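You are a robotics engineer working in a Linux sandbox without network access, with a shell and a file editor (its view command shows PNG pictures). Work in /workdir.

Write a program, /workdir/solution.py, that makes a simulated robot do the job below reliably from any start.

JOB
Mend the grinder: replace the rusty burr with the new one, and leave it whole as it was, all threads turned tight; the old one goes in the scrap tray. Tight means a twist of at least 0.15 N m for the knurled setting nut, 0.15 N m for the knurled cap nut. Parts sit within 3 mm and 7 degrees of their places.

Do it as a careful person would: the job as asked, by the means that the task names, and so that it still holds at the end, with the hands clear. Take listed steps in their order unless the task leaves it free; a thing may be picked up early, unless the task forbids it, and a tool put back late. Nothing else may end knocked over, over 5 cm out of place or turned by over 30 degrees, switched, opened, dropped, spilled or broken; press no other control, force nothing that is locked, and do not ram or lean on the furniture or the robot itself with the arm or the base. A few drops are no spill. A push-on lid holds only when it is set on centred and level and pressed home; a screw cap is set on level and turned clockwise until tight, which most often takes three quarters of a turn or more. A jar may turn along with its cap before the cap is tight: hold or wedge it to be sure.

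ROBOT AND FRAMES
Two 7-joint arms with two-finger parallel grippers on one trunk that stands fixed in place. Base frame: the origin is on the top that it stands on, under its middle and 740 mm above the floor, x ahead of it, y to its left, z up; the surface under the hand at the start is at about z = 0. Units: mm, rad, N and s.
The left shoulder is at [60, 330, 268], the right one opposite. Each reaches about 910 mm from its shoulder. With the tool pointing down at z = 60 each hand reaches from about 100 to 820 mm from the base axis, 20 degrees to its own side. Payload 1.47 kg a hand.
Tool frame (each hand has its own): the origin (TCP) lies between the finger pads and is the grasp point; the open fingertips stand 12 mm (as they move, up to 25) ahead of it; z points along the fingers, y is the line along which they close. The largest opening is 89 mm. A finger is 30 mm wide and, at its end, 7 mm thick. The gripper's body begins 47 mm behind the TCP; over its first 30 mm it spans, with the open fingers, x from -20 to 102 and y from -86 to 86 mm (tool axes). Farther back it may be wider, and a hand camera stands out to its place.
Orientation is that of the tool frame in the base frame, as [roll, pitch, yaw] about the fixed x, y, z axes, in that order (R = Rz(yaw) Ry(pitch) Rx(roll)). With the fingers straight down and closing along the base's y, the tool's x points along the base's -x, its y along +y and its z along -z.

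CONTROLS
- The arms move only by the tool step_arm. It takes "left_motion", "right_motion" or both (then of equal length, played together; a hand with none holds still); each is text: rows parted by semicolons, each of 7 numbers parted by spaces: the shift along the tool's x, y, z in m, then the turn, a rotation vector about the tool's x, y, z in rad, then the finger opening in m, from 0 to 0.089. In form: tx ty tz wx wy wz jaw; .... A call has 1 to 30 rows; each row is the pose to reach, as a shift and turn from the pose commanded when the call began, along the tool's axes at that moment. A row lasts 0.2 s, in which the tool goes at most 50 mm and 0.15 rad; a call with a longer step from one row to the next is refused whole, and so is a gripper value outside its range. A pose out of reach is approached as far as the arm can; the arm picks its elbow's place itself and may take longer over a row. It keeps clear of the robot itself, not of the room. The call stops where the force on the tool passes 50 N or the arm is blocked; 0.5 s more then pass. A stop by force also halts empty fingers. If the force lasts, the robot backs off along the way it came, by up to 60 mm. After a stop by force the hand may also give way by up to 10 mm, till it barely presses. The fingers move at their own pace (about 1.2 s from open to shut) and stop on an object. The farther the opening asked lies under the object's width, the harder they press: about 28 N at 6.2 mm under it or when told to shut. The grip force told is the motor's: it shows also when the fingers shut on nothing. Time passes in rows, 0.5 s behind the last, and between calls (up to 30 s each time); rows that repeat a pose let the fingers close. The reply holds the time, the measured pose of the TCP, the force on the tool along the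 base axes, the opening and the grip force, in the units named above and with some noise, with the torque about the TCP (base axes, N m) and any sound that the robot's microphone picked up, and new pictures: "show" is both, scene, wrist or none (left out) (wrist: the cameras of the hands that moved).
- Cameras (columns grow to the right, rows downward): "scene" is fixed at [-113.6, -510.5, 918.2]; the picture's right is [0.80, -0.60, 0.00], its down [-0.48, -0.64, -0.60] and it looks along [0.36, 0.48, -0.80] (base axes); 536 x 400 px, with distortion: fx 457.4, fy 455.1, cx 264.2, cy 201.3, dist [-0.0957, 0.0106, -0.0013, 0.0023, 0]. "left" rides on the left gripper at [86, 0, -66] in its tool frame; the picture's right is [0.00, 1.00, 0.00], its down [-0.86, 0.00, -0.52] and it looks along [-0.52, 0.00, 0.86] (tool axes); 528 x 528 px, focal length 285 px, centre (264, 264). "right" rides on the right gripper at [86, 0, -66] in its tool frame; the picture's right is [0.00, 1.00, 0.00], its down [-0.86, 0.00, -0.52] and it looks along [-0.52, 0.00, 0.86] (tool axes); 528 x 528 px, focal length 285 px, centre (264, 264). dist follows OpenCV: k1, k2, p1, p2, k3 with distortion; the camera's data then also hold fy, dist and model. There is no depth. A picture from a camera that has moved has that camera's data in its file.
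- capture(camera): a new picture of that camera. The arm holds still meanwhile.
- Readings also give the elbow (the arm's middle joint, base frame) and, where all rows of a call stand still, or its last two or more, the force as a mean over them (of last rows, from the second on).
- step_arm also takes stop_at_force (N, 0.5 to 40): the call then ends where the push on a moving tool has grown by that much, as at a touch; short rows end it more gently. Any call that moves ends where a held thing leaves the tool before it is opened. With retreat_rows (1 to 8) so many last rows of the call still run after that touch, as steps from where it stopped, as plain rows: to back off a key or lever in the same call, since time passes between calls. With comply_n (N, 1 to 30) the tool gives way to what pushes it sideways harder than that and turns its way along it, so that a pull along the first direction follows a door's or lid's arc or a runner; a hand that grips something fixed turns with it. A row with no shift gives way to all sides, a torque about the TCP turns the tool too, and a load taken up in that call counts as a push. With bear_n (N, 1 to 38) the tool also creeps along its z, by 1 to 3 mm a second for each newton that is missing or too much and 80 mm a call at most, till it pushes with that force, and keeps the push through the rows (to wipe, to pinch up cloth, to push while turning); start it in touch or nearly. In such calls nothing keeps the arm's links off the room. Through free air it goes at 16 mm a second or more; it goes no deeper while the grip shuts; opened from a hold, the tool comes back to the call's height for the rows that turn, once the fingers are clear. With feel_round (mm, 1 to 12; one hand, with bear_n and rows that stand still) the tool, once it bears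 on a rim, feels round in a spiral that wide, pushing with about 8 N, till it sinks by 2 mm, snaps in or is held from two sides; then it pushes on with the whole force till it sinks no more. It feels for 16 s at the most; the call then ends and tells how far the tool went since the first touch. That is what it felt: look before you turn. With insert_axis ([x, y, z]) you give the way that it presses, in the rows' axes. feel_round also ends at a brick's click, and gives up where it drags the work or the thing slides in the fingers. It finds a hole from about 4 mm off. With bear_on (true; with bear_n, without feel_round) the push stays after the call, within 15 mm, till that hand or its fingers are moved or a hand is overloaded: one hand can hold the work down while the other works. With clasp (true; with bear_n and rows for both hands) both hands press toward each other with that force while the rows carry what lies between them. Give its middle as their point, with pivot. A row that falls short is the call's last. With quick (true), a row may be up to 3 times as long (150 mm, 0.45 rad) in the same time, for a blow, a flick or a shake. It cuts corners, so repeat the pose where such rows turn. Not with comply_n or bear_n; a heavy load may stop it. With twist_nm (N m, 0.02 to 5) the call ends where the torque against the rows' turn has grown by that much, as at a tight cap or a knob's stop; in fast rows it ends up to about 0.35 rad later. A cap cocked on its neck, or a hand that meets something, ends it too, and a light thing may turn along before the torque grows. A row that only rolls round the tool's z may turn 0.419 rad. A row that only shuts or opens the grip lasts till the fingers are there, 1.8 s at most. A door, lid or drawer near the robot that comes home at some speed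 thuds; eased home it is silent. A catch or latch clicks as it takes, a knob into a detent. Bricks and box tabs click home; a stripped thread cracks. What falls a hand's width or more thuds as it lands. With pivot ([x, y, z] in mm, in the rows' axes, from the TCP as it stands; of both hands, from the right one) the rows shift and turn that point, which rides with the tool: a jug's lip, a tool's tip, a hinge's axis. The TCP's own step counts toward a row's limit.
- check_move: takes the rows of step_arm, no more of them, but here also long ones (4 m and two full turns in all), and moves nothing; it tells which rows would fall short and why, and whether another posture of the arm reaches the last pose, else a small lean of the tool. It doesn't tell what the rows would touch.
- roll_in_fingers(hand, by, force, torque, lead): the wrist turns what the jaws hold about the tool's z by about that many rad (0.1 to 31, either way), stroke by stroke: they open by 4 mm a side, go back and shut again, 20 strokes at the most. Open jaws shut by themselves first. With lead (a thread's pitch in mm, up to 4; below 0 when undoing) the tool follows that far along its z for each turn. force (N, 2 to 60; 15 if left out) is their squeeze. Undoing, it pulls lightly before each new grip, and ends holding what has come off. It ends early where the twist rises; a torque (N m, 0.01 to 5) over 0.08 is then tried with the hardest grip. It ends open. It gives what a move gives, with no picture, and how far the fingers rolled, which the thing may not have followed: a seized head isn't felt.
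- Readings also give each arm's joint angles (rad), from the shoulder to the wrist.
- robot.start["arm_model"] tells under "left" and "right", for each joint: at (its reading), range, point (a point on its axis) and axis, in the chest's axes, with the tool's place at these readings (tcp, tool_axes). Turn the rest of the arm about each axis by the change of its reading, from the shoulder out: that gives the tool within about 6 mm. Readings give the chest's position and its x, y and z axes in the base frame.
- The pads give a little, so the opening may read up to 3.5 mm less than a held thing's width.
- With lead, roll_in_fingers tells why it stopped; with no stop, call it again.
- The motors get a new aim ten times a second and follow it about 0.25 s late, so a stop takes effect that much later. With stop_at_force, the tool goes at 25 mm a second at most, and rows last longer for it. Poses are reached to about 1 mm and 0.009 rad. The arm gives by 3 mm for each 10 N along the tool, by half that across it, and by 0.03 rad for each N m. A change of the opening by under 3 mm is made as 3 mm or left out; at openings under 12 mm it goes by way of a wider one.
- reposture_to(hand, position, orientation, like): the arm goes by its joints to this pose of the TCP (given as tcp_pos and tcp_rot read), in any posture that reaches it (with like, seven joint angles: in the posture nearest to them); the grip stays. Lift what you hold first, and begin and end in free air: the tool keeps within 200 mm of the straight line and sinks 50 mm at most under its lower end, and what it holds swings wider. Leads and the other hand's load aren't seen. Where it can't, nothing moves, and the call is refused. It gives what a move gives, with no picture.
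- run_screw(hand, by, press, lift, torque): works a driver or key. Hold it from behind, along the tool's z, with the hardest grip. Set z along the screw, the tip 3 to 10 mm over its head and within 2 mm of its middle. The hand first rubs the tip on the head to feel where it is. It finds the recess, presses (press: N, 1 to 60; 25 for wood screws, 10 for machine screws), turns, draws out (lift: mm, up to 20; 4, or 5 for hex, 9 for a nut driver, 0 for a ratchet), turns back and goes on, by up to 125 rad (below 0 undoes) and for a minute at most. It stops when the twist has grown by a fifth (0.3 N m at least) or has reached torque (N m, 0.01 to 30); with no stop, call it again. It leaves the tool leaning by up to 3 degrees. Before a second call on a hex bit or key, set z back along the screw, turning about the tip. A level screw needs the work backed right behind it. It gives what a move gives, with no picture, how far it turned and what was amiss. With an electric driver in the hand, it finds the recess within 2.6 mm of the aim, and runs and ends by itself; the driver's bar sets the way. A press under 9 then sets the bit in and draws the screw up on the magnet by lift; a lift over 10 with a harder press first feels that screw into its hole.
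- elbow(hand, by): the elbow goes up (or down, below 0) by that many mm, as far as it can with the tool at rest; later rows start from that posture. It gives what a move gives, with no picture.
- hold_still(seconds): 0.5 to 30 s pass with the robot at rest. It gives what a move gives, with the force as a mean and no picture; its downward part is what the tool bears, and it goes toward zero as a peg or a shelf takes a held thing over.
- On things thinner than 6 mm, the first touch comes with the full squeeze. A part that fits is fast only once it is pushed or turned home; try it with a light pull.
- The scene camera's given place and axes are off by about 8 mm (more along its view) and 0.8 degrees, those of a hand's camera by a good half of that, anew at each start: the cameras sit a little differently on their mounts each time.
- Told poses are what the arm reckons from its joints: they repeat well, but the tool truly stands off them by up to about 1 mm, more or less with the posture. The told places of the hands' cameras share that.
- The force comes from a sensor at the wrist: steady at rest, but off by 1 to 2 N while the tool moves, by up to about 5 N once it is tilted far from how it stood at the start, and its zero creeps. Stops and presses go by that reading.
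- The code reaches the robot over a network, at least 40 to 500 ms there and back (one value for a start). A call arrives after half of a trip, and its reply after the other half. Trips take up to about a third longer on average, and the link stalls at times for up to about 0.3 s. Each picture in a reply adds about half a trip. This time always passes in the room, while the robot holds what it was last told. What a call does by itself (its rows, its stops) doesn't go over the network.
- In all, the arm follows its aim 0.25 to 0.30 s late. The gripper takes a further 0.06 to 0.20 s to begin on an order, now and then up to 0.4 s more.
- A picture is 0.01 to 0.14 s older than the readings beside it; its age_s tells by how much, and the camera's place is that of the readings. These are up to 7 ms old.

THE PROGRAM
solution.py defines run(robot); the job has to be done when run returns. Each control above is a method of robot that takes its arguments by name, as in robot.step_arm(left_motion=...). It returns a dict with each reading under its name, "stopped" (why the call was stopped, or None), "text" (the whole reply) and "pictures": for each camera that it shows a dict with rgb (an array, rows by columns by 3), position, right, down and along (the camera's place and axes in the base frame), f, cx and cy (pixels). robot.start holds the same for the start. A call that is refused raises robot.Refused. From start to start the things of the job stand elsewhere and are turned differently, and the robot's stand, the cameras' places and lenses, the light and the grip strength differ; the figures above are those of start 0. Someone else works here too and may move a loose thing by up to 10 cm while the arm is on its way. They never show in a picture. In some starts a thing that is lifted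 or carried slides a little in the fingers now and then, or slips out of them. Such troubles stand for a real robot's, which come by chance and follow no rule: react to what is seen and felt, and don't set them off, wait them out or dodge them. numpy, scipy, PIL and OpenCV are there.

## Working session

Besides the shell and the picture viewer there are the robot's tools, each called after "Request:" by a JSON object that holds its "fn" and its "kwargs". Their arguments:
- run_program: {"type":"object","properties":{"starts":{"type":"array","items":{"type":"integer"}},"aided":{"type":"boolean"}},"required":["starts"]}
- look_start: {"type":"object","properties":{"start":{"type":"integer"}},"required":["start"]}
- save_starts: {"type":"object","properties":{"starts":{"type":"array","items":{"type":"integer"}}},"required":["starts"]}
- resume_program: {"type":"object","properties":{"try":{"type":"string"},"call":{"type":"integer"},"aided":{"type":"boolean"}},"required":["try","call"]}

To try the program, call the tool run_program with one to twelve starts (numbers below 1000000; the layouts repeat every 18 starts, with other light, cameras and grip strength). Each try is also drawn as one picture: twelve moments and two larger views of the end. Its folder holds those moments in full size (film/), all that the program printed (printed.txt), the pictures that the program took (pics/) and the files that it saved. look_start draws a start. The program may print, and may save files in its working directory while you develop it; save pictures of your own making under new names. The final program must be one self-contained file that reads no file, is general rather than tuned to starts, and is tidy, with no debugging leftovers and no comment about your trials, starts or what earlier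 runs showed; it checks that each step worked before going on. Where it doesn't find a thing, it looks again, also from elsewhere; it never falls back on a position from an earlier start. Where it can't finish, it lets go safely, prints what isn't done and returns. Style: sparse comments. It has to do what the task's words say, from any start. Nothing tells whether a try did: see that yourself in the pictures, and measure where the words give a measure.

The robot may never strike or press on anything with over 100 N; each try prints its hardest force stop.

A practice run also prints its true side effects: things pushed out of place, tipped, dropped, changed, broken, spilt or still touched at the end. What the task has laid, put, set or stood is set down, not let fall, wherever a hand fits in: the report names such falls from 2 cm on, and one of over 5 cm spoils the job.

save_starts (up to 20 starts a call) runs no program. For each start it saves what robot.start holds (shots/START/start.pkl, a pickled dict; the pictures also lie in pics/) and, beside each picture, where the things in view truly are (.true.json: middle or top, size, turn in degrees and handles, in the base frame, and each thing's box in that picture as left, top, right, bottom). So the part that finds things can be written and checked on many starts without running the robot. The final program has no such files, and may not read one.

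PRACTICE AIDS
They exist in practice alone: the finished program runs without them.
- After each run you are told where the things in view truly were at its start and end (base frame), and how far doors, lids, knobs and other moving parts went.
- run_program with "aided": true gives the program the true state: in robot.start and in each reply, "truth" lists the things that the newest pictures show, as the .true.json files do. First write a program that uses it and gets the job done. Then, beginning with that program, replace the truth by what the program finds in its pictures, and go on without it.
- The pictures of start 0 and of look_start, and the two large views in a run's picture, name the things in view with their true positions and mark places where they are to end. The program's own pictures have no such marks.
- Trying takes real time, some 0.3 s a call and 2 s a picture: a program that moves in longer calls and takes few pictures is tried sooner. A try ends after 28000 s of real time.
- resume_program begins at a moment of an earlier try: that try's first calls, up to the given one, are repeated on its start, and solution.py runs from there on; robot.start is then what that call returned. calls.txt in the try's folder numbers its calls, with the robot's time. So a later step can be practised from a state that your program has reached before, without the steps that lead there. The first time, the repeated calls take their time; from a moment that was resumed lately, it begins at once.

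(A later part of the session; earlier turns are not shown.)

Request:
{"fn": "run_program", "kwargs": {"starts": [82,83,84,85,86,87,88,89,90,91,92,93]}}

```text
start 82: the program ran to its end; ended at 1284 s after 529 calls; force stops 0; side effects: none; picture: runs/039_start82/film.png
truly, at the start (base frame, mm): hand grinder middle [356.0, 129.0, 91.0], turned -93.0 degrees; new burr middle [315.0, -228.0, 23.0], turned -90.0 degrees; spacer sleeve middle [356.0, 129.0, 122.0], turned -93.0 degrees; brass hopper middle [356.0, 129.0, 114.0], turned -93.0 degrees; grinder crank middle [354.0, 92.0, 175.0], turned -93.0 degrees; knurled setting nut middle [356.0, 129.0, 152.0], turned -93.0 degrees; knurled cap nut middle [356.0, 129.0, 180.0], turned -93.0 degrees; rusty burr middle [356.0, 129.0, 97.0], turned -93.0 degrees; mill scrap top [315.0, 352.0, 4.0], turned -90.0 degrees; scrap tray middle [315.0, 352.0, 15.0], turned -90.0 degrees; yellow t-shirt middle [563.0, 441.0, 32.0], its own corners (two of the hem, then the upper outer ends) [[484.0, 437.0, 1.0], [556.0, 445.0, 1.0], [612.0, 343.0, 1.0], [508.0, 518.0, 1.0]], the middle of its top edge [647.0, 419.0, 5.0], 21% lying open; hand grinder drawer middle [339.0, 130.0, 28.0], slid to 0.0 (shut 0.0, open 60.0); leaflet middle [580.0, 52.0, 133.0], turned -86.0 degrees
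truly, at the end (base frame, mm): hand grinder middle [356.0, 129.0, 91.0], turned -93.0 degrees; new burr middle [356.0, 128.0, 97.0], turned 51.0 degrees; spacer sleeve middle [356.0, 129.0, 122.0], turned -2.0 degrees; brass hopper middle [356.0, 129.0, 114.0], turned -93.0 degrees; grinder crank middle [355.0, 92.0, 175.0], turned -92.0 degrees; knurled setting nut middle [356.0, 129.0, 152.0], turned -178.0 degrees; knurled cap nut middle [356.0, 129.0, 180.0], turned 115.0 degrees; rusty burr middle [315.0, 352.0, 21.0], turned -83.0 degrees; mill scrap top [315.0, 352.0, 4.0], turned -90.0 degrees; scrap tray middle [315.0, 352.0, 15.0], turned -90.0 degrees
truly, parts that move: hand grinder drawer slides from 0 (shut) to 60 (open) mm: 0 at the start, 0 to 0 on the way, 0 at the end
the spacer sleeve has left the left hand
the left arm stopped in row 3 (left hand): the held thing left the tool; the commanded pose is now the measured one
the fingers did not close on the hopper
the crank has left the left hand

start 83: the program ran to its end; ended at 1009 s after 431 calls; force stops 0; side effects: none; picture: runs/039_start83/film.png
truly, at the start (base frame, mm): hand grinder middle [159.0, 29.0, 91.0], turned -59.0 degrees; new burr middle [265.0, -228.0, 23.0], turned -90.0 degrees; spacer sleeve middle [159.0, 29.0, 122.0], turned -59.0 degrees; brass hopper middle [159.0, 29.0, 114.0], turned -59.0 degrees; grinder crank middle [178.0, -4.0, 175.0], turned -59.0 degrees; knurled setting nut middle [159.0, 29.0, 152.0], turned -59.0 degrees; knurled cap nut middle [159.0, 29.0, 180.0], turned -59.0 degrees; rusty burr middle [159.0, 29.0, 97.0], turned -59.0 degrees; mill scrap top [236.0, 322.0, 4.0], turned -73.0 degrees; leaflet middle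 [524.0, 38.0, 133.0], turned -89.0 degrees; scrap tray middle [236.0, 322.0, 15.0], turned -73.0 degrees; yellow t-shirt middle [513.0, 441.0, 32.0], its own corners (two of the hem, then the upper outer ends) [[434.0, 437.0, 1.0], [506.0, 445.0, 1.0], [562.0, 343.0, 1.0], [459.0, 518.0, 1.0]], the middle of its top edge [597.0, 419.0, 5.0], 21% lying open; hand grinder drawer middle [144.0, 20.0, 28.0], slid to 0.0 (shut 0.0, open 60.0)
truly, at the end (base frame, mm): hand grinder middle [159.0, 28.0, 91.0], turned -60.0 degrees; new burr middle [160.0, 28.0, 97.0], turned 168.0 degrees; spacer sleeve middle [160.0, 28.0, 122.0], turned -4.0 degrees; brass hopper middle [160.0, 28.0, 114.0], turned -60.0 degrees; grinder crank middle [178.0, -3.0, 175.0], turned -59.0 degrees; knurled setting nut middle [159.0, 28.0, 152.0], turned 144.0 degrees; knurled cap nut middle [159.0, 28.0, 180.0], turned -3.0 degrees; rusty burr middle [236.0, 322.0, 21.0], turned 53.0 degrees; mill scrap top [236.0, 322.0, 4.0], turned -73.0 degrees; scrap tray middle [236.0, 322.0, 15.0], turned -73.0 degrees; yellow t-shirt middle [513.0, 441.0, 32.0], its own corners (two of the hem, then the upper outer ends) [[434.0, 437.0, 1.0], [506.0, 445.0, 1.0], [562.0, 343.0, 1.0], [459.0, 518.0, 1.0]], the middle of its top edge [597.0, 419.0, 5.0], 21% lying open
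truly, parts that move: hand grinder drawer slides from 0 (shut) to 60 (open) mm: 0 at the start, 0 to 0 on the way, 0 at the end

start 84: the program ran to its end; ended at 1087 s after 443 calls; force stops 0; side effects: none; picture: runs/039_start84/film.png
truly, at the start (base frame, mm): hand grinder middle [204.0, 31.0, 91.0], turned -103.0 degrees; new burr middle [265.0, -278.0, 23.0], turned -90.0 degrees; spacer sleeve middle [204.0, 31.0, 122.0], turned -103.0 degrees; brass hopper middle [204.0, 31.0, 114.0], turned -103.0 degrees; grinder crank middle [195.0, -5.0, 175.0], turned -103.0 degrees; knurled setting nut middle [204.0, 31.0, 152.0], turned -103.0 degrees; knurled cap nut middle [204.0, 31.0, 180.0], turned -103.0 degrees; rusty burr middle [204.0, 31.0, 97.0], turned -103.0 degrees; mill scrap top [257.0, 296.0, 4.0], turned -95.0 degrees; leaflet middle [531.0, 8.0, 133.0], turned -86.0 degrees; scrap tray middle [257.0, 296.0, 15.0], turned -95.0 degrees; hand grinder drawer middle [187.0, 35.0, 28.0], slid to 0.0 (shut 0.0, open 60.0); yellow t-shirt middle [513.0, 391.0, 32.0], its own corners (two of the hem, then the upper outer ends) [[434.0, 387.0, 1.0], [506.0, 395.0, 1.0], [562.0, 293.0, 1.0], [459.0, 468.0, 1.0]], the middle of its top edge [597.0, 369.0, 5.0], 21% lying open
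truly, at the end (base frame, mm): hand grinder middle [203.0, 32.0, 91.0], turned -103.0 degrees; new burr middle [203.0, 32.0, 97.0], turned 138.0 degrees; spacer sleeve middle [204.0, 32.0, 122.0], turned 25.0 degrees; brass hopper middle [204.0, 31.0, 114.0], turned -103.0 degrees; grinder crank middle [196.0, -4.0, 175.0], turned -102.0 degrees; knurled setting nut middle [203.0, 32.0, 152.0], turned 123.0 degrees; knurled cap nut middle [203.0, 32.0, 180.0], turned 90.0 degrees; rusty burr middle [258.0, 297.0, 21.0], turned 23.0 degrees; mill scrap top [257.0, 296.0, 4.0], turned -95.0 degrees; scrap tray middle [257.0, 296.0, 15.0], turned -95.0 degrees; yellow t-shirt middle [513.0, 391.0, 32.0], its own corners (two of the hem, then the upper outer ends) [[434.0, 387.0, 1.0], [506.0, 395.0, 1.0], [562.0, 293.0, 1.0], [459.0, 468.0, 1.0]], the middle of its top edge [597.0, 369.0, 5.0], 21% lying open; spares mat middle [265.0, -278.0, 3.0], turned -90.0 degrees; checked napkin middle [498.0, -354.0, 22.0], its own corners [[587.0, -297.0, 1.0], [525.0, -405.0, 1.0], [519.0, -430.0, 1.0], [391.0, -235.0, 1.0]], 26% lying open
truly, parts that move: hand grinder drawer slides from 0 (shut) to 60 (open) mm: 0 at the start, 0 to 0 on the way, 0 at the end

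start 85: the program ran to its end; ended at 1131 s after 450 calls; force stops 0; side effects: none; picture: runs/039_start85/film.png
truly, at the start (base frame, mm): hand grinder middle [177.0, 126.0, 91.0], turned -34.0 degrees; new burr middle [215.0, -178.0, 23.0], turned -90.0 degrees; spacer sleeve middle [177.0, 126.0, 122.0], turned -34.0 degrees; brass hopper middle [177.0, 126.0, 114.0], turned -34.0 degrees; grinder crank middle [208.0, 105.0, 175.0], turned -34.0 degrees; knurled setting nut middle [177.0, 126.0, 152.0], turned -34.0 degrees; knurled cap nut middle [177.0, 126.0, 180.0], turned -34.0 degrees; rusty burr middle [177.0, 126.0, 97.0], turned -34.0 degrees; mill scrap top [210.0, 431.0, 4.0], turned -87.0 degrees; leaflet middle [471.0, 110.0, 133.0], turned -80.0 degrees; hand grinder drawer middle [168.0, 112.0, 28.0], slid to 0.0 (shut 0.0, open 60.0); spares mat middle [215.0, -178.0, 3.0], turned -90.0 degrees; yellow t-shirt middle [463.0, 491.0, 32.0], its own corners (two of the hem, then the upper outer ends) [[384.0, 487.0, 1.0], [456.0, 495.0, 1.0], [512.0, 393.0, 1.0], [409.0, 568.0, 1.0]], the middle of its top edge [547.0, 469.0, 5.0], 21% lying open; scrap tray middle [210.0, 431.0, 15.0], turned -87.0 degrees; checked napkin middle [448.0, -254.0, 22.0], its own corners [[537.0, -197.0, 1.0], [475.0, -305.0, 1.0], [469.0, -330.0, 1.0], [341.0, -135.0, 1.0]], 26% lying open
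truly, at the end (base frame, mm): hand grinder middle [177.0, 126.0, 91.0], turned -34.0 degrees; new burr middle [178.0, 126.0, 97.0], turned 110.0 degrees; brass hopper middle [177.0, 125.0, 114.0], turned -34.0 degrees; grinder crank middle [208.0, 105.0, 175.0], turned -35.0 degrees; knurled setting nut middle [177.0, 126.0, 152.0], turned 44.0 degrees; knurled cap nut middle [177.0, 126.0, 180.0], turned 15.0 degrees; rusty burr middle [211.0, 430.0, 21.0], turned 93.0 degrees; mill scrap top [210.0, 431.0, 4.0], turned -87.0 degrees; scrap tray middle [210.0, 431.0, 15.0], turned -87.0 degrees; yellow t-shirt middle [463.0, 491.0, 32.0], its own corners (two of the hem, then the upper outer ends) [[384.0, 487.0, 1.0], [456.0, 495.0, 1.0], [512.0, 393.0, 1.0], [409.0, 568.0, 1.0]], the middle of its top edge [547.0, 469.0, 5.0], 21% lying open
truly, parts that move: hand grinder drawer slides from 0 (shut) to 60 (open) mm: 0 at the start, 0 to 0 on the way, 0 at the end

start 86: the program ran to its end; ended at 1370 s after 510 calls; force stops 0; side effects: none; picture: runs/039_start86/film.png
truly, at the start (base frame, mm): hand grinder middle [243.0, -185.0, 91.0], turned -117.0 degrees; new burr middle [315.0, -428.0, 23.0], turned -90.0 degrees; spacer sleeve middle [243.0, -185.0, 122.0], turned -117.0 degrees; brass hopper middle [243.0, -185.0, 114.0], turned -117.0 degrees; grinder crank middle [226.0, -218.0, 175.0], turned -117.0 degrees; knurled setting nut middle [243.0, -185.0, 152.0], turned -117.0 degrees; knurled cap nut middle [243.0, -185.0, 180.0], turned -117.0 degrees; rusty burr middle [243.0, -185.0, 97.0], turned -117.0 degrees; mill scrap top [309.0, 140.0, 4.0], turned -86.0 degrees; spares mat middle [315.0, -428.0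, 3.0], turned -90.0 degrees; checked napkin middle [548.0, -504.0, 22.0], its own corners [[636.0, -447.0, 1.0], [575.0, -555.0, 1.0], [569.0, -580.0, 1.0], [441.0, -385.0, 1.0]], 26% lying open; hand grinder drawer middle [228.0, -177.0, 28.0], slid to -0.0 (shut 0.0, open 60.0); leaflet middle [571.0, -116.0, 133.0], turned -96.0 degrees
truly, at the end (base frame, mm): hand grinder middle [244.0, -186.0, 91.0], turned -109.0 degrees; new burr middle [245.0, -186.0, 97.0], turned -71.0 degrees; spacer sleeve middle [245.0, -186.0, 122.0], turned -35.0 degrees; brass hopper middle [245.0, -187.0, 114.0], turned -112.0 degrees; grinder crank middle [233.0, -221.0, 175.0], turned -109.0 degrees; knurled setting nut middle [244.0, -186.0, 152.0], turned -127.0 degrees; knurled cap nut middle [244.0, -186.0, 180.0], turned -118.0 degrees; rusty burr middle [311.0, 141.0, 21.0], turned -108.0 degrees; mill scrap top [309.0, 140.0, 4.0], turned -86.0 degrees; spares mat middle [315.0, -428.0, 3.0], turned -90.0 degrees
truly, parts that move: hand grinder drawer slides from 0 (shut) to 60 (open) mm: -0 at the start, -0 to -0 on the way, 0 at the end
the setting nut has left the left hand
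the grinder has moved

start 87: the program ran to its end; ended at 1092 s after 503 calls; force stops 0; side effects: none; picture: runs/039_start87/film.png
truly, at the start (base frame, mm): hand grinder middle [191.0, -144.0, 91.0], turned -160.0 degrees; new burr middle [265.0, -378.0, 23.0], turned -90.0 degrees; brass hopper middle [191.0, -144.0, 114.0], turned -160.0 degrees; grinder crank middle [156.0, -157.0, 175.0], turned -160.0 degrees; knurled setting nut middle [191.0, -144.0, 152.0], turned -160.0 degrees; knurled cap nut middle [191.0, -144.0, 180.0], turned -160.0 degrees; rusty burr middle [191.0, -144.0, 97.0], turned -160.0 degrees; mill scrap top [236.0, 175.0, 4.0], turned -76.0 degrees; leaflet middle [526.0, -62.0, 133.0], turned -82.0 degrees; hand grinder drawer middle [186.0, -128.0, 28.0], slid to -0.0 (shut 0.0, open 60.0); scrap tray middle [236.0, 175.0, 15.0], turned -76.0 degrees; checked napkin middle [498.0, -454.0, 22.0], its own corners [[587.0, -396.0, 1.0], [525.0, -505.0, 1.0], [519.0, -530.0, 1.0], [391.0, -335.0, 1.0]], 26% lying open; spares mat middle [265.0, -378.0, 3.0], turned -90.0 degrees
truly, at the end (base frame, mm): hand grinder middle [191.0, -144.0, 91.0], turned -160.0 degrees; new burr middle [192.0, -145.0, 97.0], turned 75.0 degrees; spacer sleeve middle [192.0, -145.0, 122.0], turned -31.0 degrees; brass hopper middle [191.0, -145.0, 114.0], turned -160.0 degrees; grinder crank middle [157.0, -158.0, 175.0], turned -159.0 degrees; knurled setting nut middle [191.0, -144.0, 152.0], turned -106.0 degrees; knurled cap nut middle [191.0, -144.0, 180.0], turned -107.0 degrees; rusty burr middle [237.0, 175.0, 21.0], turned 176.0 degrees; mill scrap top [236.0, 175.0, 4.0], turned -76.0 degrees; spares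 mat middle [265.0, -378.0, 3.0], turned -90.0 degrees; checked napkin middle [498.0, -454.0, 22.0], its own corners [[587.0, -396.0, 1.0], [525.0, -505.0, 1.0], [519.0, -530.0, 1.0], [391.0, -335.0, 1.0]], 26% lying open
truly, parts that move: hand grinder drawer slides from 0 (shut) to 60 (open) mm: -0 at the start, -0 to -0 on the way, 0 at the end
the new burr does not sit in its place

start 88: the program ran to its end; ended at 1201 s after 444 calls; force stops 0; side effects: none; picture: runs/039_start88/film.png
truly, at the start (base frame, mm): hand grinder middle [225.0, -205.0, 91.0], turned -65.0 degrees; new burr middle [265.0, -378.0, 23.0], turned -90.0 degrees; brass hopper middle [225.0, -205.0, 114.0], turned -65.0 degrees; grinder crank middle [241.0, -239.0, 175.0], turned -65.0 degrees; knurled setting nut middle [225.0, -205.0, 152.0], turned -65.0 degrees; knurled cap nut middle [225.0, -205.0, 180.0], turned -65.0 degrees; rusty burr middle [225.0, -205.0, 97.0], turned -65.0 degrees; mill scrap top [245.0, 178.0, 4.0], turned -105.0 degrees; leaflet middle [521.0, -92.0, 133.0], turned -90.0 degrees; leaflet middle [559.0, 152.0, 753.0], turned -90.0 degrees; checked napkin middle [498.0, -454.0, 22.0], its own corners [[586.0, -397.0, 1.0], [525.0, -505.0, 1.0], [519.0, -530.0, 1.0], [391.0, -335.0, 1.0]], 26% lying open; hand grinder drawer middle [210.0, -212.0, 28.0], slid to 0.0 (shut 0.0, open 60.0)
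truly, at the end (base frame, mm): hand grinder middle [225.0, -205.0, 91.0], turned -65.0 degrees; new burr middle [226.0, -205.0, 97.0], turned 15.0 degrees; brass hopper middle [225.0, -206.0, 114.0], turned -65.0 degrees; grinder crank middle [241.0, -238.0, 175.0], turned -64.0 degrees; knurled setting nut middle [225.0, -205.0, 152.0], turned -65.0 degrees; knurled cap nut middle [225.0, -205.0, 180.0], turned -68.0 degrees; rusty burr middle [246.0, 179.0, 21.0], turned -117.0 degrees; spares mat middle [265.0, -378.0, 3.0], turned -90.0 degrees; checked napkin middle [498.0, -454.0, 22.0], its own corners [[586.0, -397.0, 1.0], [525.0, -505.0, 1.0], [519.0, -530.0, 1.0], [391.0, -335.0, 1.0]], 26% lying open
truly, parts that move: hand grinder drawer slides from 0 (shut) to 60 (open) mm: 0 at the start, 0 to 0 on the way, 0 at the end

start 89: the program ran to its end; ended at 1031 s after 453 calls; force stops 0; side effects: none; picture: runs/039_start89/film.png
truly, at the start (base frame, mm): hand grinder middle [256.0, -217.0, 91.0], turned -17.0 degrees; new burr middle [215.0, -428.0, 23.0], turned -90.0 degrees; spacer sleeve middle [256.0, -217.0, 122.0], turned -17.0 degrees; brass hopper middle [256.0, -217.0, 114.0], turned -17.0 degrees; grinder crank middle [291.0, -228.0, 175.0], turned -17.0 degrees; knurled setting nut middle [256.0, -217.0, 152.0], turned -17.0 degrees; knurled cap nut middle [256.0, -217.0, 180.0], turned -17.0 degrees; rusty burr middle [256.0, -217.0, 97.0], turned -17.0 degrees; mill scrap top [199.0, 133.0, 4.0], turned -106.0 degrees; leaflet middle [490.0, -109.0, 133.0], turned -95.0 degrees; checked napkin middle [448.0, -504.0, 22.0], its own corners [[536.0, -447.0, 1.0], [475.0, -555.0, 1.0], [469.0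, -580.0, 1.0], [341.0, -385.0, 1.0]], 26% lying open; spares mat middle [215.0, -428.0, 3.0], turned -90.0 degrees; hand grinder drawer middle [251.0, -233.0, 28.0], slid to 0.0 (shut 0.0, open 60.0)
truly, at the end (base frame, mm): hand grinder middle [256.0, -217.0, 91.0], turned -17.0 degrees; new burr middle [256.0, -216.0, 97.0], turned 14.0 degrees; spacer sleeve middle [255.0, -217.0, 122.0], turned -61.0 degrees; brass hopper middle [256.0, -216.0, 114.0], turned -17.0 degrees; grinder crank middle [291.0, -226.0, 175.0], turned -15.0 degrees; knurled setting nut middle [256.0, -217.0, 152.0], turned -102.0 degrees; knurled cap nut middle [256.0, -217.0, 180.0], turned -83.0 degrees; rusty burr middle [199.0, 133.0, 21.0], turned -139.0 degrees; mill scrap top [199.0, 133.0, 4.0], turned -106.0 degrees; spares mat middle [215.0, -428.0, 3.0], turned -90.0 degrees; checked napkin middle [448.0, -504.0, 22.0], its own corners [[536.0, -447.0, 1.0], [475.0, -555.0, 1.0], [469.0, -580.0, 1.0], [341.0, -385.0, 1.0]], 26% lying open; hand grinder drawer middle [251.0, -233.0, 28.0], slid to 0.0 (shut 0.0, open 60.0)
truly, parts that move: hand grinder drawer slides from 0 (shut) to 60 (open) mm: 0 at the start, 0 to 0 on the way, 0 at the end

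start 90: the program ran to its end; ended at 1284 s after 537 calls; force stops 0; side effects: none; picture: runs/039_start90/film.png
truly, at the start (base frame, mm): hand grinder middle [170.0, -125.0, 91.0], turned -117.0 degrees; new burr middle [265.0, -378.0, 23.0], turned -90.0 degrees; spacer sleeve middle [170.0, -125.0, 122.0], turned -117.0 degrees; brass hopper middle [170.0, -125.0, 114.0], turned -117.0 degrees; grinder crank middle [153.0, -159.0, 175.0], turned -117.0 degrees; knurled setting nut middle [170.0, -125.0, 152.0], turned -117.0 degrees; knurled cap nut middle [170.0, -125.0, 180.0], turned -117.0 degrees; rusty burr middle [170.0, -125.0, 97.0], turned -117.0 degrees; mill scrap top [263.0, 219.0, 4.0], turned -103.0 degrees; leaflet middle [542.0, -87.0, 133.0], turned -92.0 degrees; spares mat middle [265.0, -378.0, 3.0], turned -90.0 degrees; hand grinder drawer middle [155.0, -118.0, 28.0], slid to 0.0 (shut 0.0, open 60.0); checked napkin middle [498.0, -454.0, 22.0], its own corners [[586.0, -397.0, 1.0], [525.0, -505.0, 1.0], [519.0, -530.0, 1.0], [391.0, -335.0, 1.0]], 26% lying open
truly, at the end (base frame, mm): hand grinder middle [170.0, -126.0, 91.0], turned -117.0 degrees; new burr middle [171.0, -125.0, 97.0], turned 1.0 degrees; spacer sleeve middle [171.0, -126.0, 122.0], turned 153.0 degrees; brass hopper middle [170.0, -126.0, 114.0], turned -117.0 degrees; grinder crank middle [154.0, -158.0, 175.0], turned -117.0 degrees; knurled setting nut middle [170.0, -126.0, 152.0], turned -63.0 degrees; knurled cap nut middle [170.0, -126.0, 180.0], turned -52.0 degrees; rusty burr middle [263.0, 221.0, 21.0], turned -97.0 degrees; mill scrap top [263.0, 219.0, 4.0], turned -103.0 degrees; spares mat middle [265.0,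 -378.0, 3.0], turned -90.0 degrees; checked napkin middle [498.0, -454.0, 22.0], its own corners [[586.0, -397.0, 1.0], [525.0, -505.0, 1.0], [519.0, -530.0, 1.0], [391.0, -335.0, 1.0]], 26% lying open
truly, parts that move: hand grinder drawer slides from 0 (shut) to 60 (open) mm: 0 at the start, 0 to 0 on the way, 0 at the end
the hopper has left the left hand

start 91: the program ran to its end; ended at 1213 s after 478 calls; force stops 0; side effects: none; picture: runs/039_start91/film.png
truly, at the start (base frame, mm): hand grinder middle [305.0, 129.0, 91.0], turned -125.0 degrees; new burr middle [315.0, -178.0, 23.0], turned -90.0 degrees; spacer sleeve middle [305.0, 129.0, 122.0], turned -125.0 degrees; brass hopper middle [305.0, 129.0, 114.0], turned -125.0 degrees; grinder crank middle [284.0, 98.0, 175.0], turned -125.0 degrees; knurled setting nut middle [305.0, 129.0, 152.0], turned -125.0 degrees; knurled cap nut middle [305.0, 129.0, 180.0], turned -125.0 degrees; rusty burr middle [305.0, 129.0, 97.0], turned -125.0 degrees; mill scrap top [306.0, 396.0, 4.0], turned -97.0 degrees; leaflet middle [591.0, 112.0, 133.0], turned -94.0 degrees; hand grinder drawer middle [292.0, 138.0, 28.0], slid to 0.0 (shut 0.0, open 60.0); scrap tray middle [306.0, 396.0, 15.0], turned -97.0 degrees; spares mat middle [315.0, -178.0, 3.0], turned -90.0 degrees
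truly, at the end (base frame, mm): hand grinder middle [305.0, 128.0, 91.0], turned -125.0 degrees; new burr middle [306.0, 128.0, 97.0], turned -28.0 degrees; brass hopper middle [305.0, 127.0, 114.0], turned -125.0 degrees; grinder crank middle [285.0, 98.0, 175.0], turned -124.0 degrees; knurled setting nut middle [305.0, 128.0, 152.0], turned 89.0 degrees; knurled cap nut middle [305.0, 128.0, 180.0], turned 56.0 degrees; rusty burr middle [308.0, 396.0, 21.0], turned -85.0 degrees; mill scrap top [306.0, 396.0, 4.0], turned -97.0 degrees; scrap tray middle [306.0, 396.0, 15.0], turned -97.0 degrees
truly, parts that move: hand grinder drawer slides from 0 (shut) to 60 (open) mm: 0 at the start, 0 to 0 on the way, 0 at the end
the spacer sleeve has left the left hand

start 92: the program ran to its end; ended at 1112 s after 484 calls; force stops 0; side effects: none; picture: runs/039_start92/film.png
truly, at the start (base frame, mm): hand grinder middle [179.0, -140.0, 91.0], turned -138.0 degrees; new burr middle [265.0, -378.0, 23.0], turned -90.0 degrees; spacer sleeve middle [179.0, -140.0, 122.0], turned -138.0 degrees; brass hopper middle [179.0, -140.0, 114.0], turned -138.0 degrees; grinder crank middle [151.0, -165.0, 175.0], turned -138.0 degrees; knurled setting nut middle [179.0, -140.0, 152.0], turned -138.0 degrees; knurled cap nut middle [179.0, -140.0, 180.0], turned -138.0 degrees; rusty burr middle [179.0, -140.0, 97.0], turned -138.0 degrees; mill scrap top [248.0, 197.0, 4.0], turned -73.0 degrees; leaflet middle [545.0, -70.0, 133.0], turned -90.0 degrees; spares mat middle [265.0, -378.0, 3.0], turned -90.0 degrees; checked napkin middle [498.0, -454.0, 22.0], its own corners [[587.0, -396.0, 1.0], [525.0, -505.0, 1.0], [519.0, -530.0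, 1.0], [391.0, -335.0, 1.0]], 26% lying open; hand grinder drawer middle [167.0, -127.0, 28.0], slid to -0.0 (shut 0.0, open 60.0); scrap tray middle [248.0, 197.0, 15.0], turned -73.0 degrees
truly, at the end (base frame, mm): hand grinder middle [179.0, -140.0, 91.0], turned -138.0 degrees; new burr middle [179.0, -140.0, 97.0], turned -8.0 degrees; spacer sleeve middle [179.0, -141.0, 122.0], turned -138.0 degrees; brass hopper middle [179.0, -140.0, 114.0], turned -139.0 degrees; grinder crank middle [152.0, -165.0, 175.0], turned -138.0 degrees; knurled setting nut middle [179.0, -140.0, 152.0], turned -79.0 degrees; knurled cap nut middle [179.0, -140.0, 180.0], turned -87.0 degrees; rusty burr middle [249.0, 197.0, 21.0], turned -99.0 degrees; mill scrap top [248.0, 197.0, 4.0], turned -73.0 degrees; spares mat middle [265.0, -378.0, 3.0], turned -90.0 degrees; checked napkin middle [498.0, -454.0, 22.0], its own corners [[587.0, -396.0, 1.0], [525.0, -505.0, 1.0], [519.0, -530.0, 1.0], [391.0, -335.0, 1.0]], 26% lying open
truly, parts that move: hand grinder drawer slides from 0 (shut) to 60 (open) mm: -0 at the start, -0 to -0 on the way, 0 at the end

start 93: the program ran to its end; ended at 1515 s after 613 calls; force stops 0; side effects: none; picture: runs/039_start93/film.png
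truly, at the start (base frame, mm): hand grinder middle [200.0, -172.0, 91.0], turned -32.0 degrees; new burr middle [265.0, -378.0, 23.0], turned -90.0 degrees; spacer sleeve middle [200.0, -172.0, 122.0], turned -32.0 degrees; brass hopper middle [200.0, -172.0, 114.0], turned -32.0 degrees; grinder crank middle [231.0, -192.0, 175.0], turned -32.0 degrees; knurled setting nut middle [200.0, -172.0, 152.0], turned -32.0 degrees; knurled cap nut middle [200.0, -172.0, 180.0], turned -32.0 degrees; rusty burr middle [200.0, -172.0, 97.0], turned -32.0 degrees; mill scrap top [263.0, 185.0, 4.0], turned -74.0 degrees; leaflet middle [553.0, -61.0, 133.0], turned -88.0 degrees; spares mat middle [265.0, -378.0, 3.0], turned -90.0 degrees; hand grinder drawer middle [191.0, -187.0, 28.0], slid to -0.0 (shut 0.0, open 60.0); checked napkin middle [498.0, -454.0, 22.0], its own corners [[587.0, -396.0, 1.0], [525.0, -505.0, 1.0], [519.0, -530.0, 1.0], [391.0, -335.0, 1.0]], 26% lying open; scrap tray middle [263.0, 185.0, 15.0], turned -74.0 degrees
truly, at the end (base frame, mm): hand grinder middle [200.0, -172.0, 91.0], turned -32.0 degrees; new burr middle [200.0, -172.0, 97.0], turned 82.0 degrees; spacer sleeve middle [200.0, -173.0, 122.0], turned 11.0 degrees; brass hopper middle [200.0, -172.0, 114.0], turned -32.0 degrees; grinder crank middle [231.0, -191.0, 175.0], turned -32.0 degrees; knurled setting nut middle [200.0, -172.0, 152.0], turned -3.0 degrees; knurled cap nut middle [200.0, -172.0, 180.0], turned 96.0 degrees; rusty burr middle [263.0, 185.0, 21.0], turned -36.0 degrees; mill scrap top [263.0, 185.0, 4.0], turned -74.0 degrees; spares mat middle [265.0, -378.0, 3.0], turned -90.0 degrees; checked napkin middle [498.0, -454.0, 22.0], its own corners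 [[587.0, -396.0, 1.0], [525.0, -505.0, 1.0], [519.0, -530.0, 1.0], [391.0, -335.0, 1.0]], 26% lying open
truly, parts that move: hand grinder drawer slides from 0 (shut) to 60 (open) mm: -0 at the start, -0 to -0 on the way, 0 at the end
the cap nut has left the left hand
```

```bash
cd /workdir; for s in 82 85 86 88 90 91 93; do echo == $s; ls runs/039_start$s | head -20 | tr '\n' ' '; echo; cat runs/039_start$s/printed.txt; ls runs/039_start$s/pics | wc -l; done; head -30 runs/039_start91/calls.txt
```

```text
== 82
calls.txt film film.png pics printed.txt solution.py 
the spacer sleeve has left the left hand
the left arm stopped in row 3 (left hand): the held thing left the tool; the commanded pose is now the measured one
the fingers did not close on the hopper
the crank has left the left hand
130
== 85
calls.txt film film.png pics printed.txt solution.py 
102
== 86
calls.txt film film.png pics printed.txt solution.py 
the setting nut has left the left hand
the grinder has moved
126
== 88
calls.txt film film.png pics printed.txt solution.py 
108
== 90
calls.txt film film.png pics printed.txt solution.py 
the hopper has left the left hand
126
== 91
calls.txt film film.png pics printed.txt solution.py 
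the spacer sleeve has left the left hand
110
== 93
calls.txt film film.png pics printed.txt solution.py 
the cap nut has left the left hand
142
1 1.0 s step_arm
2 3.5 s step_arm
3 6.8 s step_arm
4 7.9 s step_arm
5 10.5 s step_arm
6 13.2 s step_arm
7 13.6 s capture
8 23.7 s capture
9 37.3 s elbow
10 40.0 s step_arm
11 41.5 s reposture_to
12 43.9 s step_arm
13 44.2 s capture
14 46.6 s step_arm
15 48.3 s step_arm
16 50.0 s step_arm
17 50.4 s capture
18 51.7 s step_arm
19 54.2 s step_arm
20 55.7 s step_arm
21 56.0 s capture
22 66.4 s step_arm
23 68.5 s step_arm
24 70.0 s step_arm
25 70.3 s capture
26 75.0 s elbow
27 75.4 s check_move
28 77.3 s step_arm
29 79.2 s step_arm
30 80.7 s step_arm
```

View /workdir/runs/039_start91/film.png

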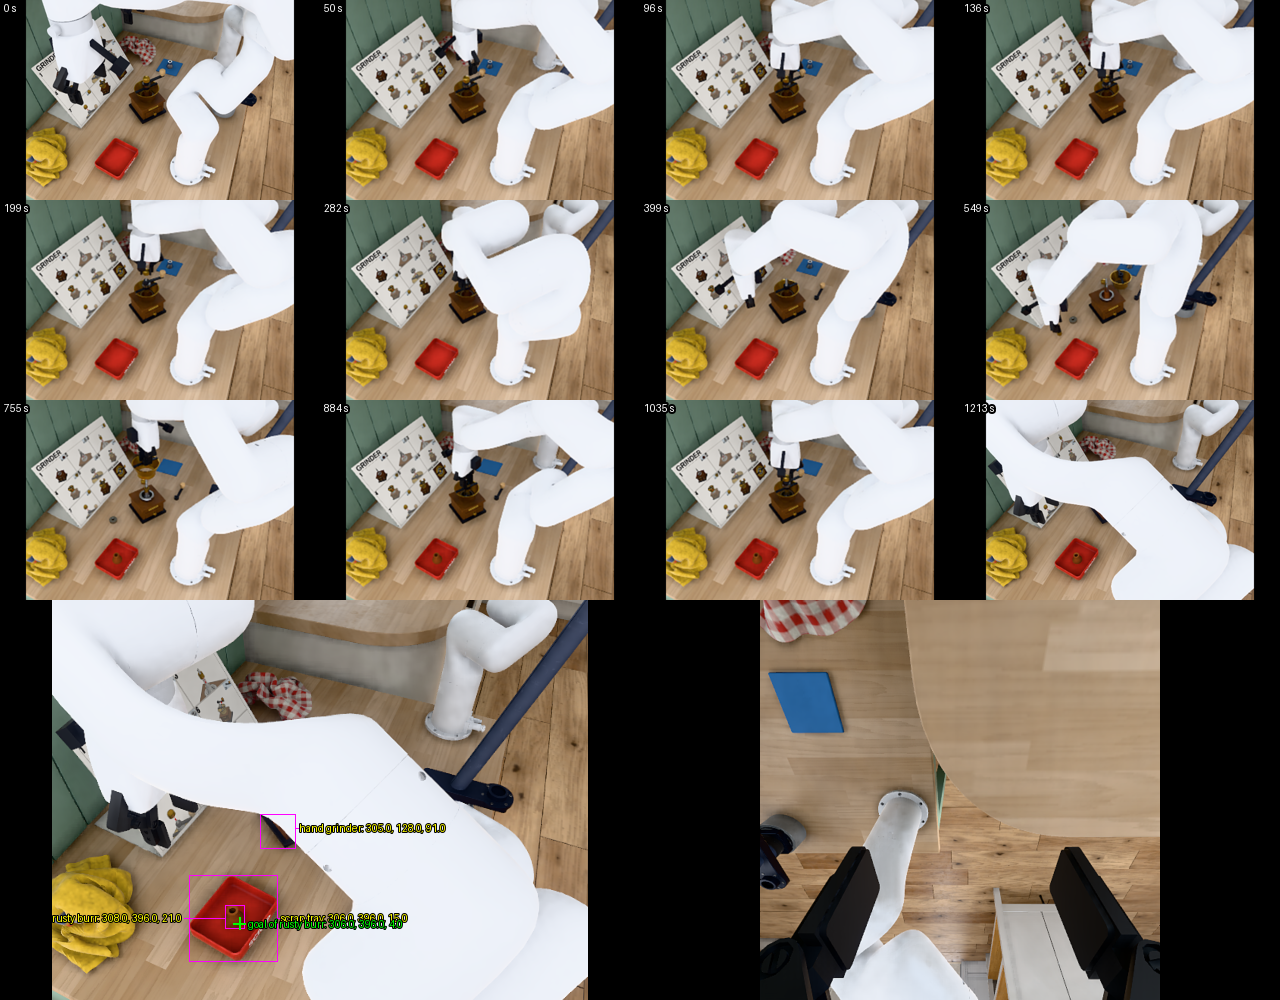

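```bash
cd /workdir; cat dev/mont.py; ls runs/039_start91/pics | tr '\n' ' '; echo; ls runs/039_start85/pics | grep png | tr '\n' ' '; echo; ls runs/039_start88/pics | grep -v json| tr '\n' ' '
```

```text
import sys,cv2,numpy as np
# mont.py out cols scale [rot] files...
out,cols,sc=sys.argv[1],int(sys.argv[2]),float(sys.argv[3]); fs=sys.argv[4:]
rot=False;crop=None
if fs[0]=='rot': rot=True; fs=fs[1:]
if fs[0].startswith('crop='): crop=[int(x) for x in fs[0][5:].split(',')]; fs=fs[1:]
ims=[]
for f in fs:
    im=cv2.imread(f)
    if crop: im=im[crop[1]:crop[3],crop[0]:crop[2]]
    if rot: im=im[::-1,::-1].copy()
    im=cv2.resize(im,None,fx=sc,fy=sc,interpolation=cv2.INTER_CUBIC if sc>1 else cv2.INTER_AREA)
    cv2.putText(im,'/'.join(f.split('/')[-2:])[-34:-4],(3,14),0,0.45,(0,255,255),1)
    ims.append(im)
H=max(i.shape[0] for i in ims);W=max(i.shape[1] for i in ims)
ims=[cv2.copyMakeBorder(i,0,H-i.shape[0],0,W-i.shape[1],0) for i in ims]
while len(ims)%cols: ims.append(ims[0]*0)
cv2.imwrite(out,np.vstack([np.hstack(ims[i:i+cols]) for i in range(0,len(ims),cols)]))
000_left.json 000_left.png 000_right.json 000_right.png 000_scene.json 000_scene.png 009_left.json 009_left.png 010_right.json 010_right.png 018_left.json 018_left.png 023_left.json 023_left.png 028_left.json 028_left.png 033_left.json 033_left.png 041_left.json 041_left.png 102_left.json 102_left.png 109_left.json 109_left.png 113_left.json 113_left.png 124_left.json 124_left.png 131_left.json 131_left.png 135_left.json 135_left.png 184_left.json 184_left.png 190_left.json 190_left.png 197_left.json 197_left.png 210_left.json 210_left.png 216_left.json 216_left.png 223_left.json 223_left.png 237_left.json 237_left.png 241_left.json 241_left.png 249_left.json 249_left.png 257_left.json 257_left.png 264_left.json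 264_left.png 270_left.json 270_left.png 276_left.json 276_left.png 284_left.json 284_left.png 290_left.json 290_left.png 296_left.json 296_left.png 301_left.json 301_left.png 309_left.json 309_left.png 316_left.json 316_left.png 323_left.json 323_left.png 329_left.json 329_left.png 338_left.json 338_left.png 345_left.json 345_left.png 351_left.json 351_left.png 360_left.json 360_left.png 365_left.json 365_left.png 373_left.json 373_left.png 383_left.json 383_left.png 424_left.json 424_left.png 430_left.json 430_left.png 436_left.json 436_left.png 441_left.json 441_left.png 448_left.json 448_left.png 457_left.json 457_left.png 491_left.json 491_left.png 496_left.json 496_left.png 499_left.json 499_left.png 524_left.json 524_left.png 528_left.json 528_left.png 
000_left.png 000_right.png 000_scene.png 009_left.png 010_right.png 018_left.png 023_left.png 028_left.png 033_left.png 038_left.png 096_left.png 102_left.png 107_left.png 118_left.png 125_left.png 129_left.png 176_left.png 182_left.png 186_left.png 198_left.png 204_left.png 208_left.png 219_left.png 225_left.png 230_left.png 239_left.png 245_left.png 251_left.png 257_left.png 265_left.png 274_left.png 283_left.png 291_left.png 298_left.png 304_left.png 311_left.png 317_left.png 338_left.png 345_left.png 352_left.png 393_left.png 401_left.png 407_left.png 413_left.png 419_left.png 426_left.png 465_left.png 470_left.png 473_left.png 498_left.png 502_left.png 
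000_left.png 000_right.png 000_scene.png 009_left.png 010_right.png 018_left.png 023_left.png 028_left.png 033_left.png 038_left.png 087_left.png 094_left.png 098_left.png 111_left.png 118_left.png 123_left.png 169_left.png 176_left.png 180_left.png 191_left.png 198_left.png 202_left.png 212_left.png 218_left.png 226_left.png 235_left.png 240_left.png 247_left.png 255_right.png 259_right.png 263_right.png 267_right.png 272_right.png 281_right.png 287_right.png 298_left.png 307_left.png 314_left.png 325_left.png 332_left.png 337_left.png 343_left.png 351_left.png 394_left.png 402_left.png 410_left.png 416_left.png 422_left.png 431_left.png 466_left.png 472_left.png 475_left.png 489_left.png 493_left.png 
```

```bash
cd /workdir; P=runs/039_start91/pics; Q=runs/039_start85/pics; R=runs/039_start88/pics; python3 dev/mont.py v/sl39.png 4 0.7 rot $P/338_left.png $P/345_left.png $P/351_left.png $P/528_left.png $Q/298_left.png $Q/304_left.png $Q/311_left.png $Q/502_left.png $R/307_left.png $R/314_left.png $R/325_left.png $R/493_left.png
```

```text
(no output)
```

View /workdir/v/sl39.png

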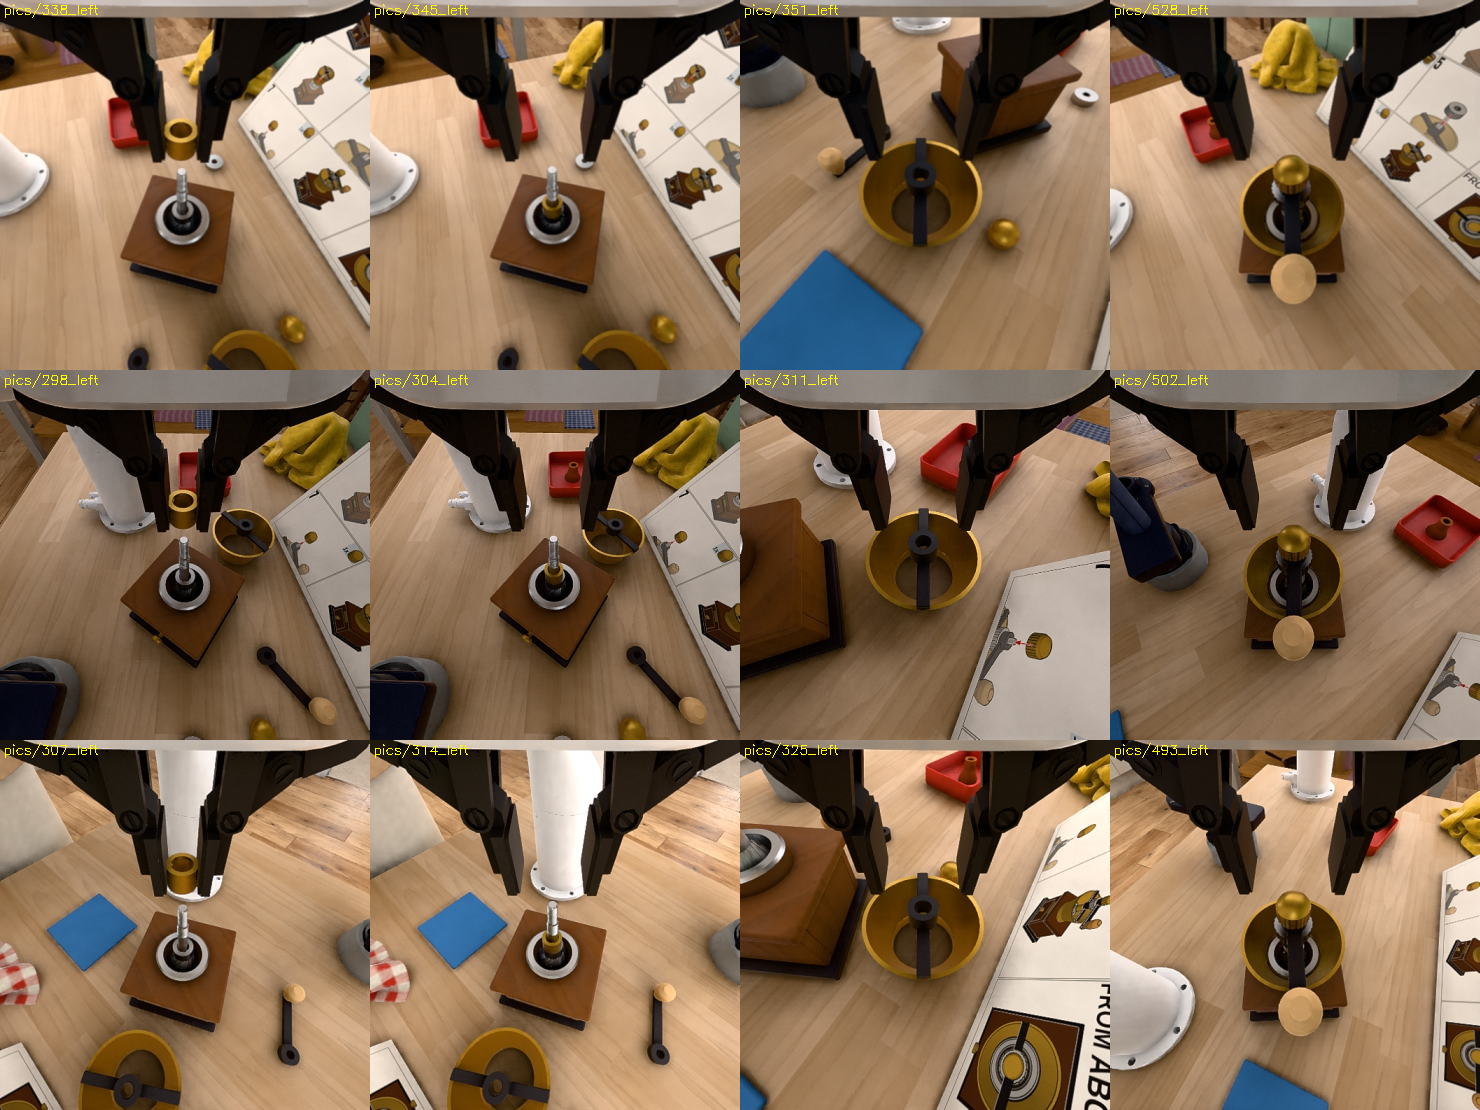

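```bash
cd /workdir; cmp solution.py runs/039_start93/solution.py && echo "identical to the tested file"; grep -nE "open\(|pickle|imwrite|imread|truth|np\.load|np\.save|sleep|debug|TODO" solution.py; echo "--- imports"; grep -nE "^(import|from) " solution.py; echo "--- prints"; grep -n "print(" solution.py; echo "--- not done:"; grep -l "Not done" runs/039_start*/printed.txt; echo "--- slips"; grep -c "has left the" runs/039_start*/printed.txt
```

```text
identical to the tested file
--- imports
1:import math
2:from collections import namedtuple
3:from contextlib import suppress
4:from dataclasses import dataclass, replace
5:from functools import cached_property
6:from itertools import product
8:import cv2
9:import numpy as np
10:from scipy.optimize import least_squares
11:from scipy.spatial.transform import Rotation
--- prints
1349:                print(setback)
1378:                print(setback)
1696:        print("Not done: the grinder is not turned as it was")
1846:                print("Not done: the crank is not turned as it was")
1854:        print("Not done:", ", ".join(f"{step.__name__.replace('_', ' ')} the {part.name}" for step, part in repair.plan))
--- not done:
--- slips
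runs/039_start82/printed.txt:2
runs/039_start83/printed.txt:0
runs/039_start84/printed.txt:0
runs/039_start85/printed.txt:0
runs/039_start86/printed.txt:1
runs/039_start87/printed.txt:0
runs/039_start88/printed.txt:0
runs/039_start89/printed.txt:0
runs/039_start90/printed.txt:1
runs/039_start91/printed.txt:1
runs/039_start92/printed.txt:0
runs/039_start93/printed.txt:1
```

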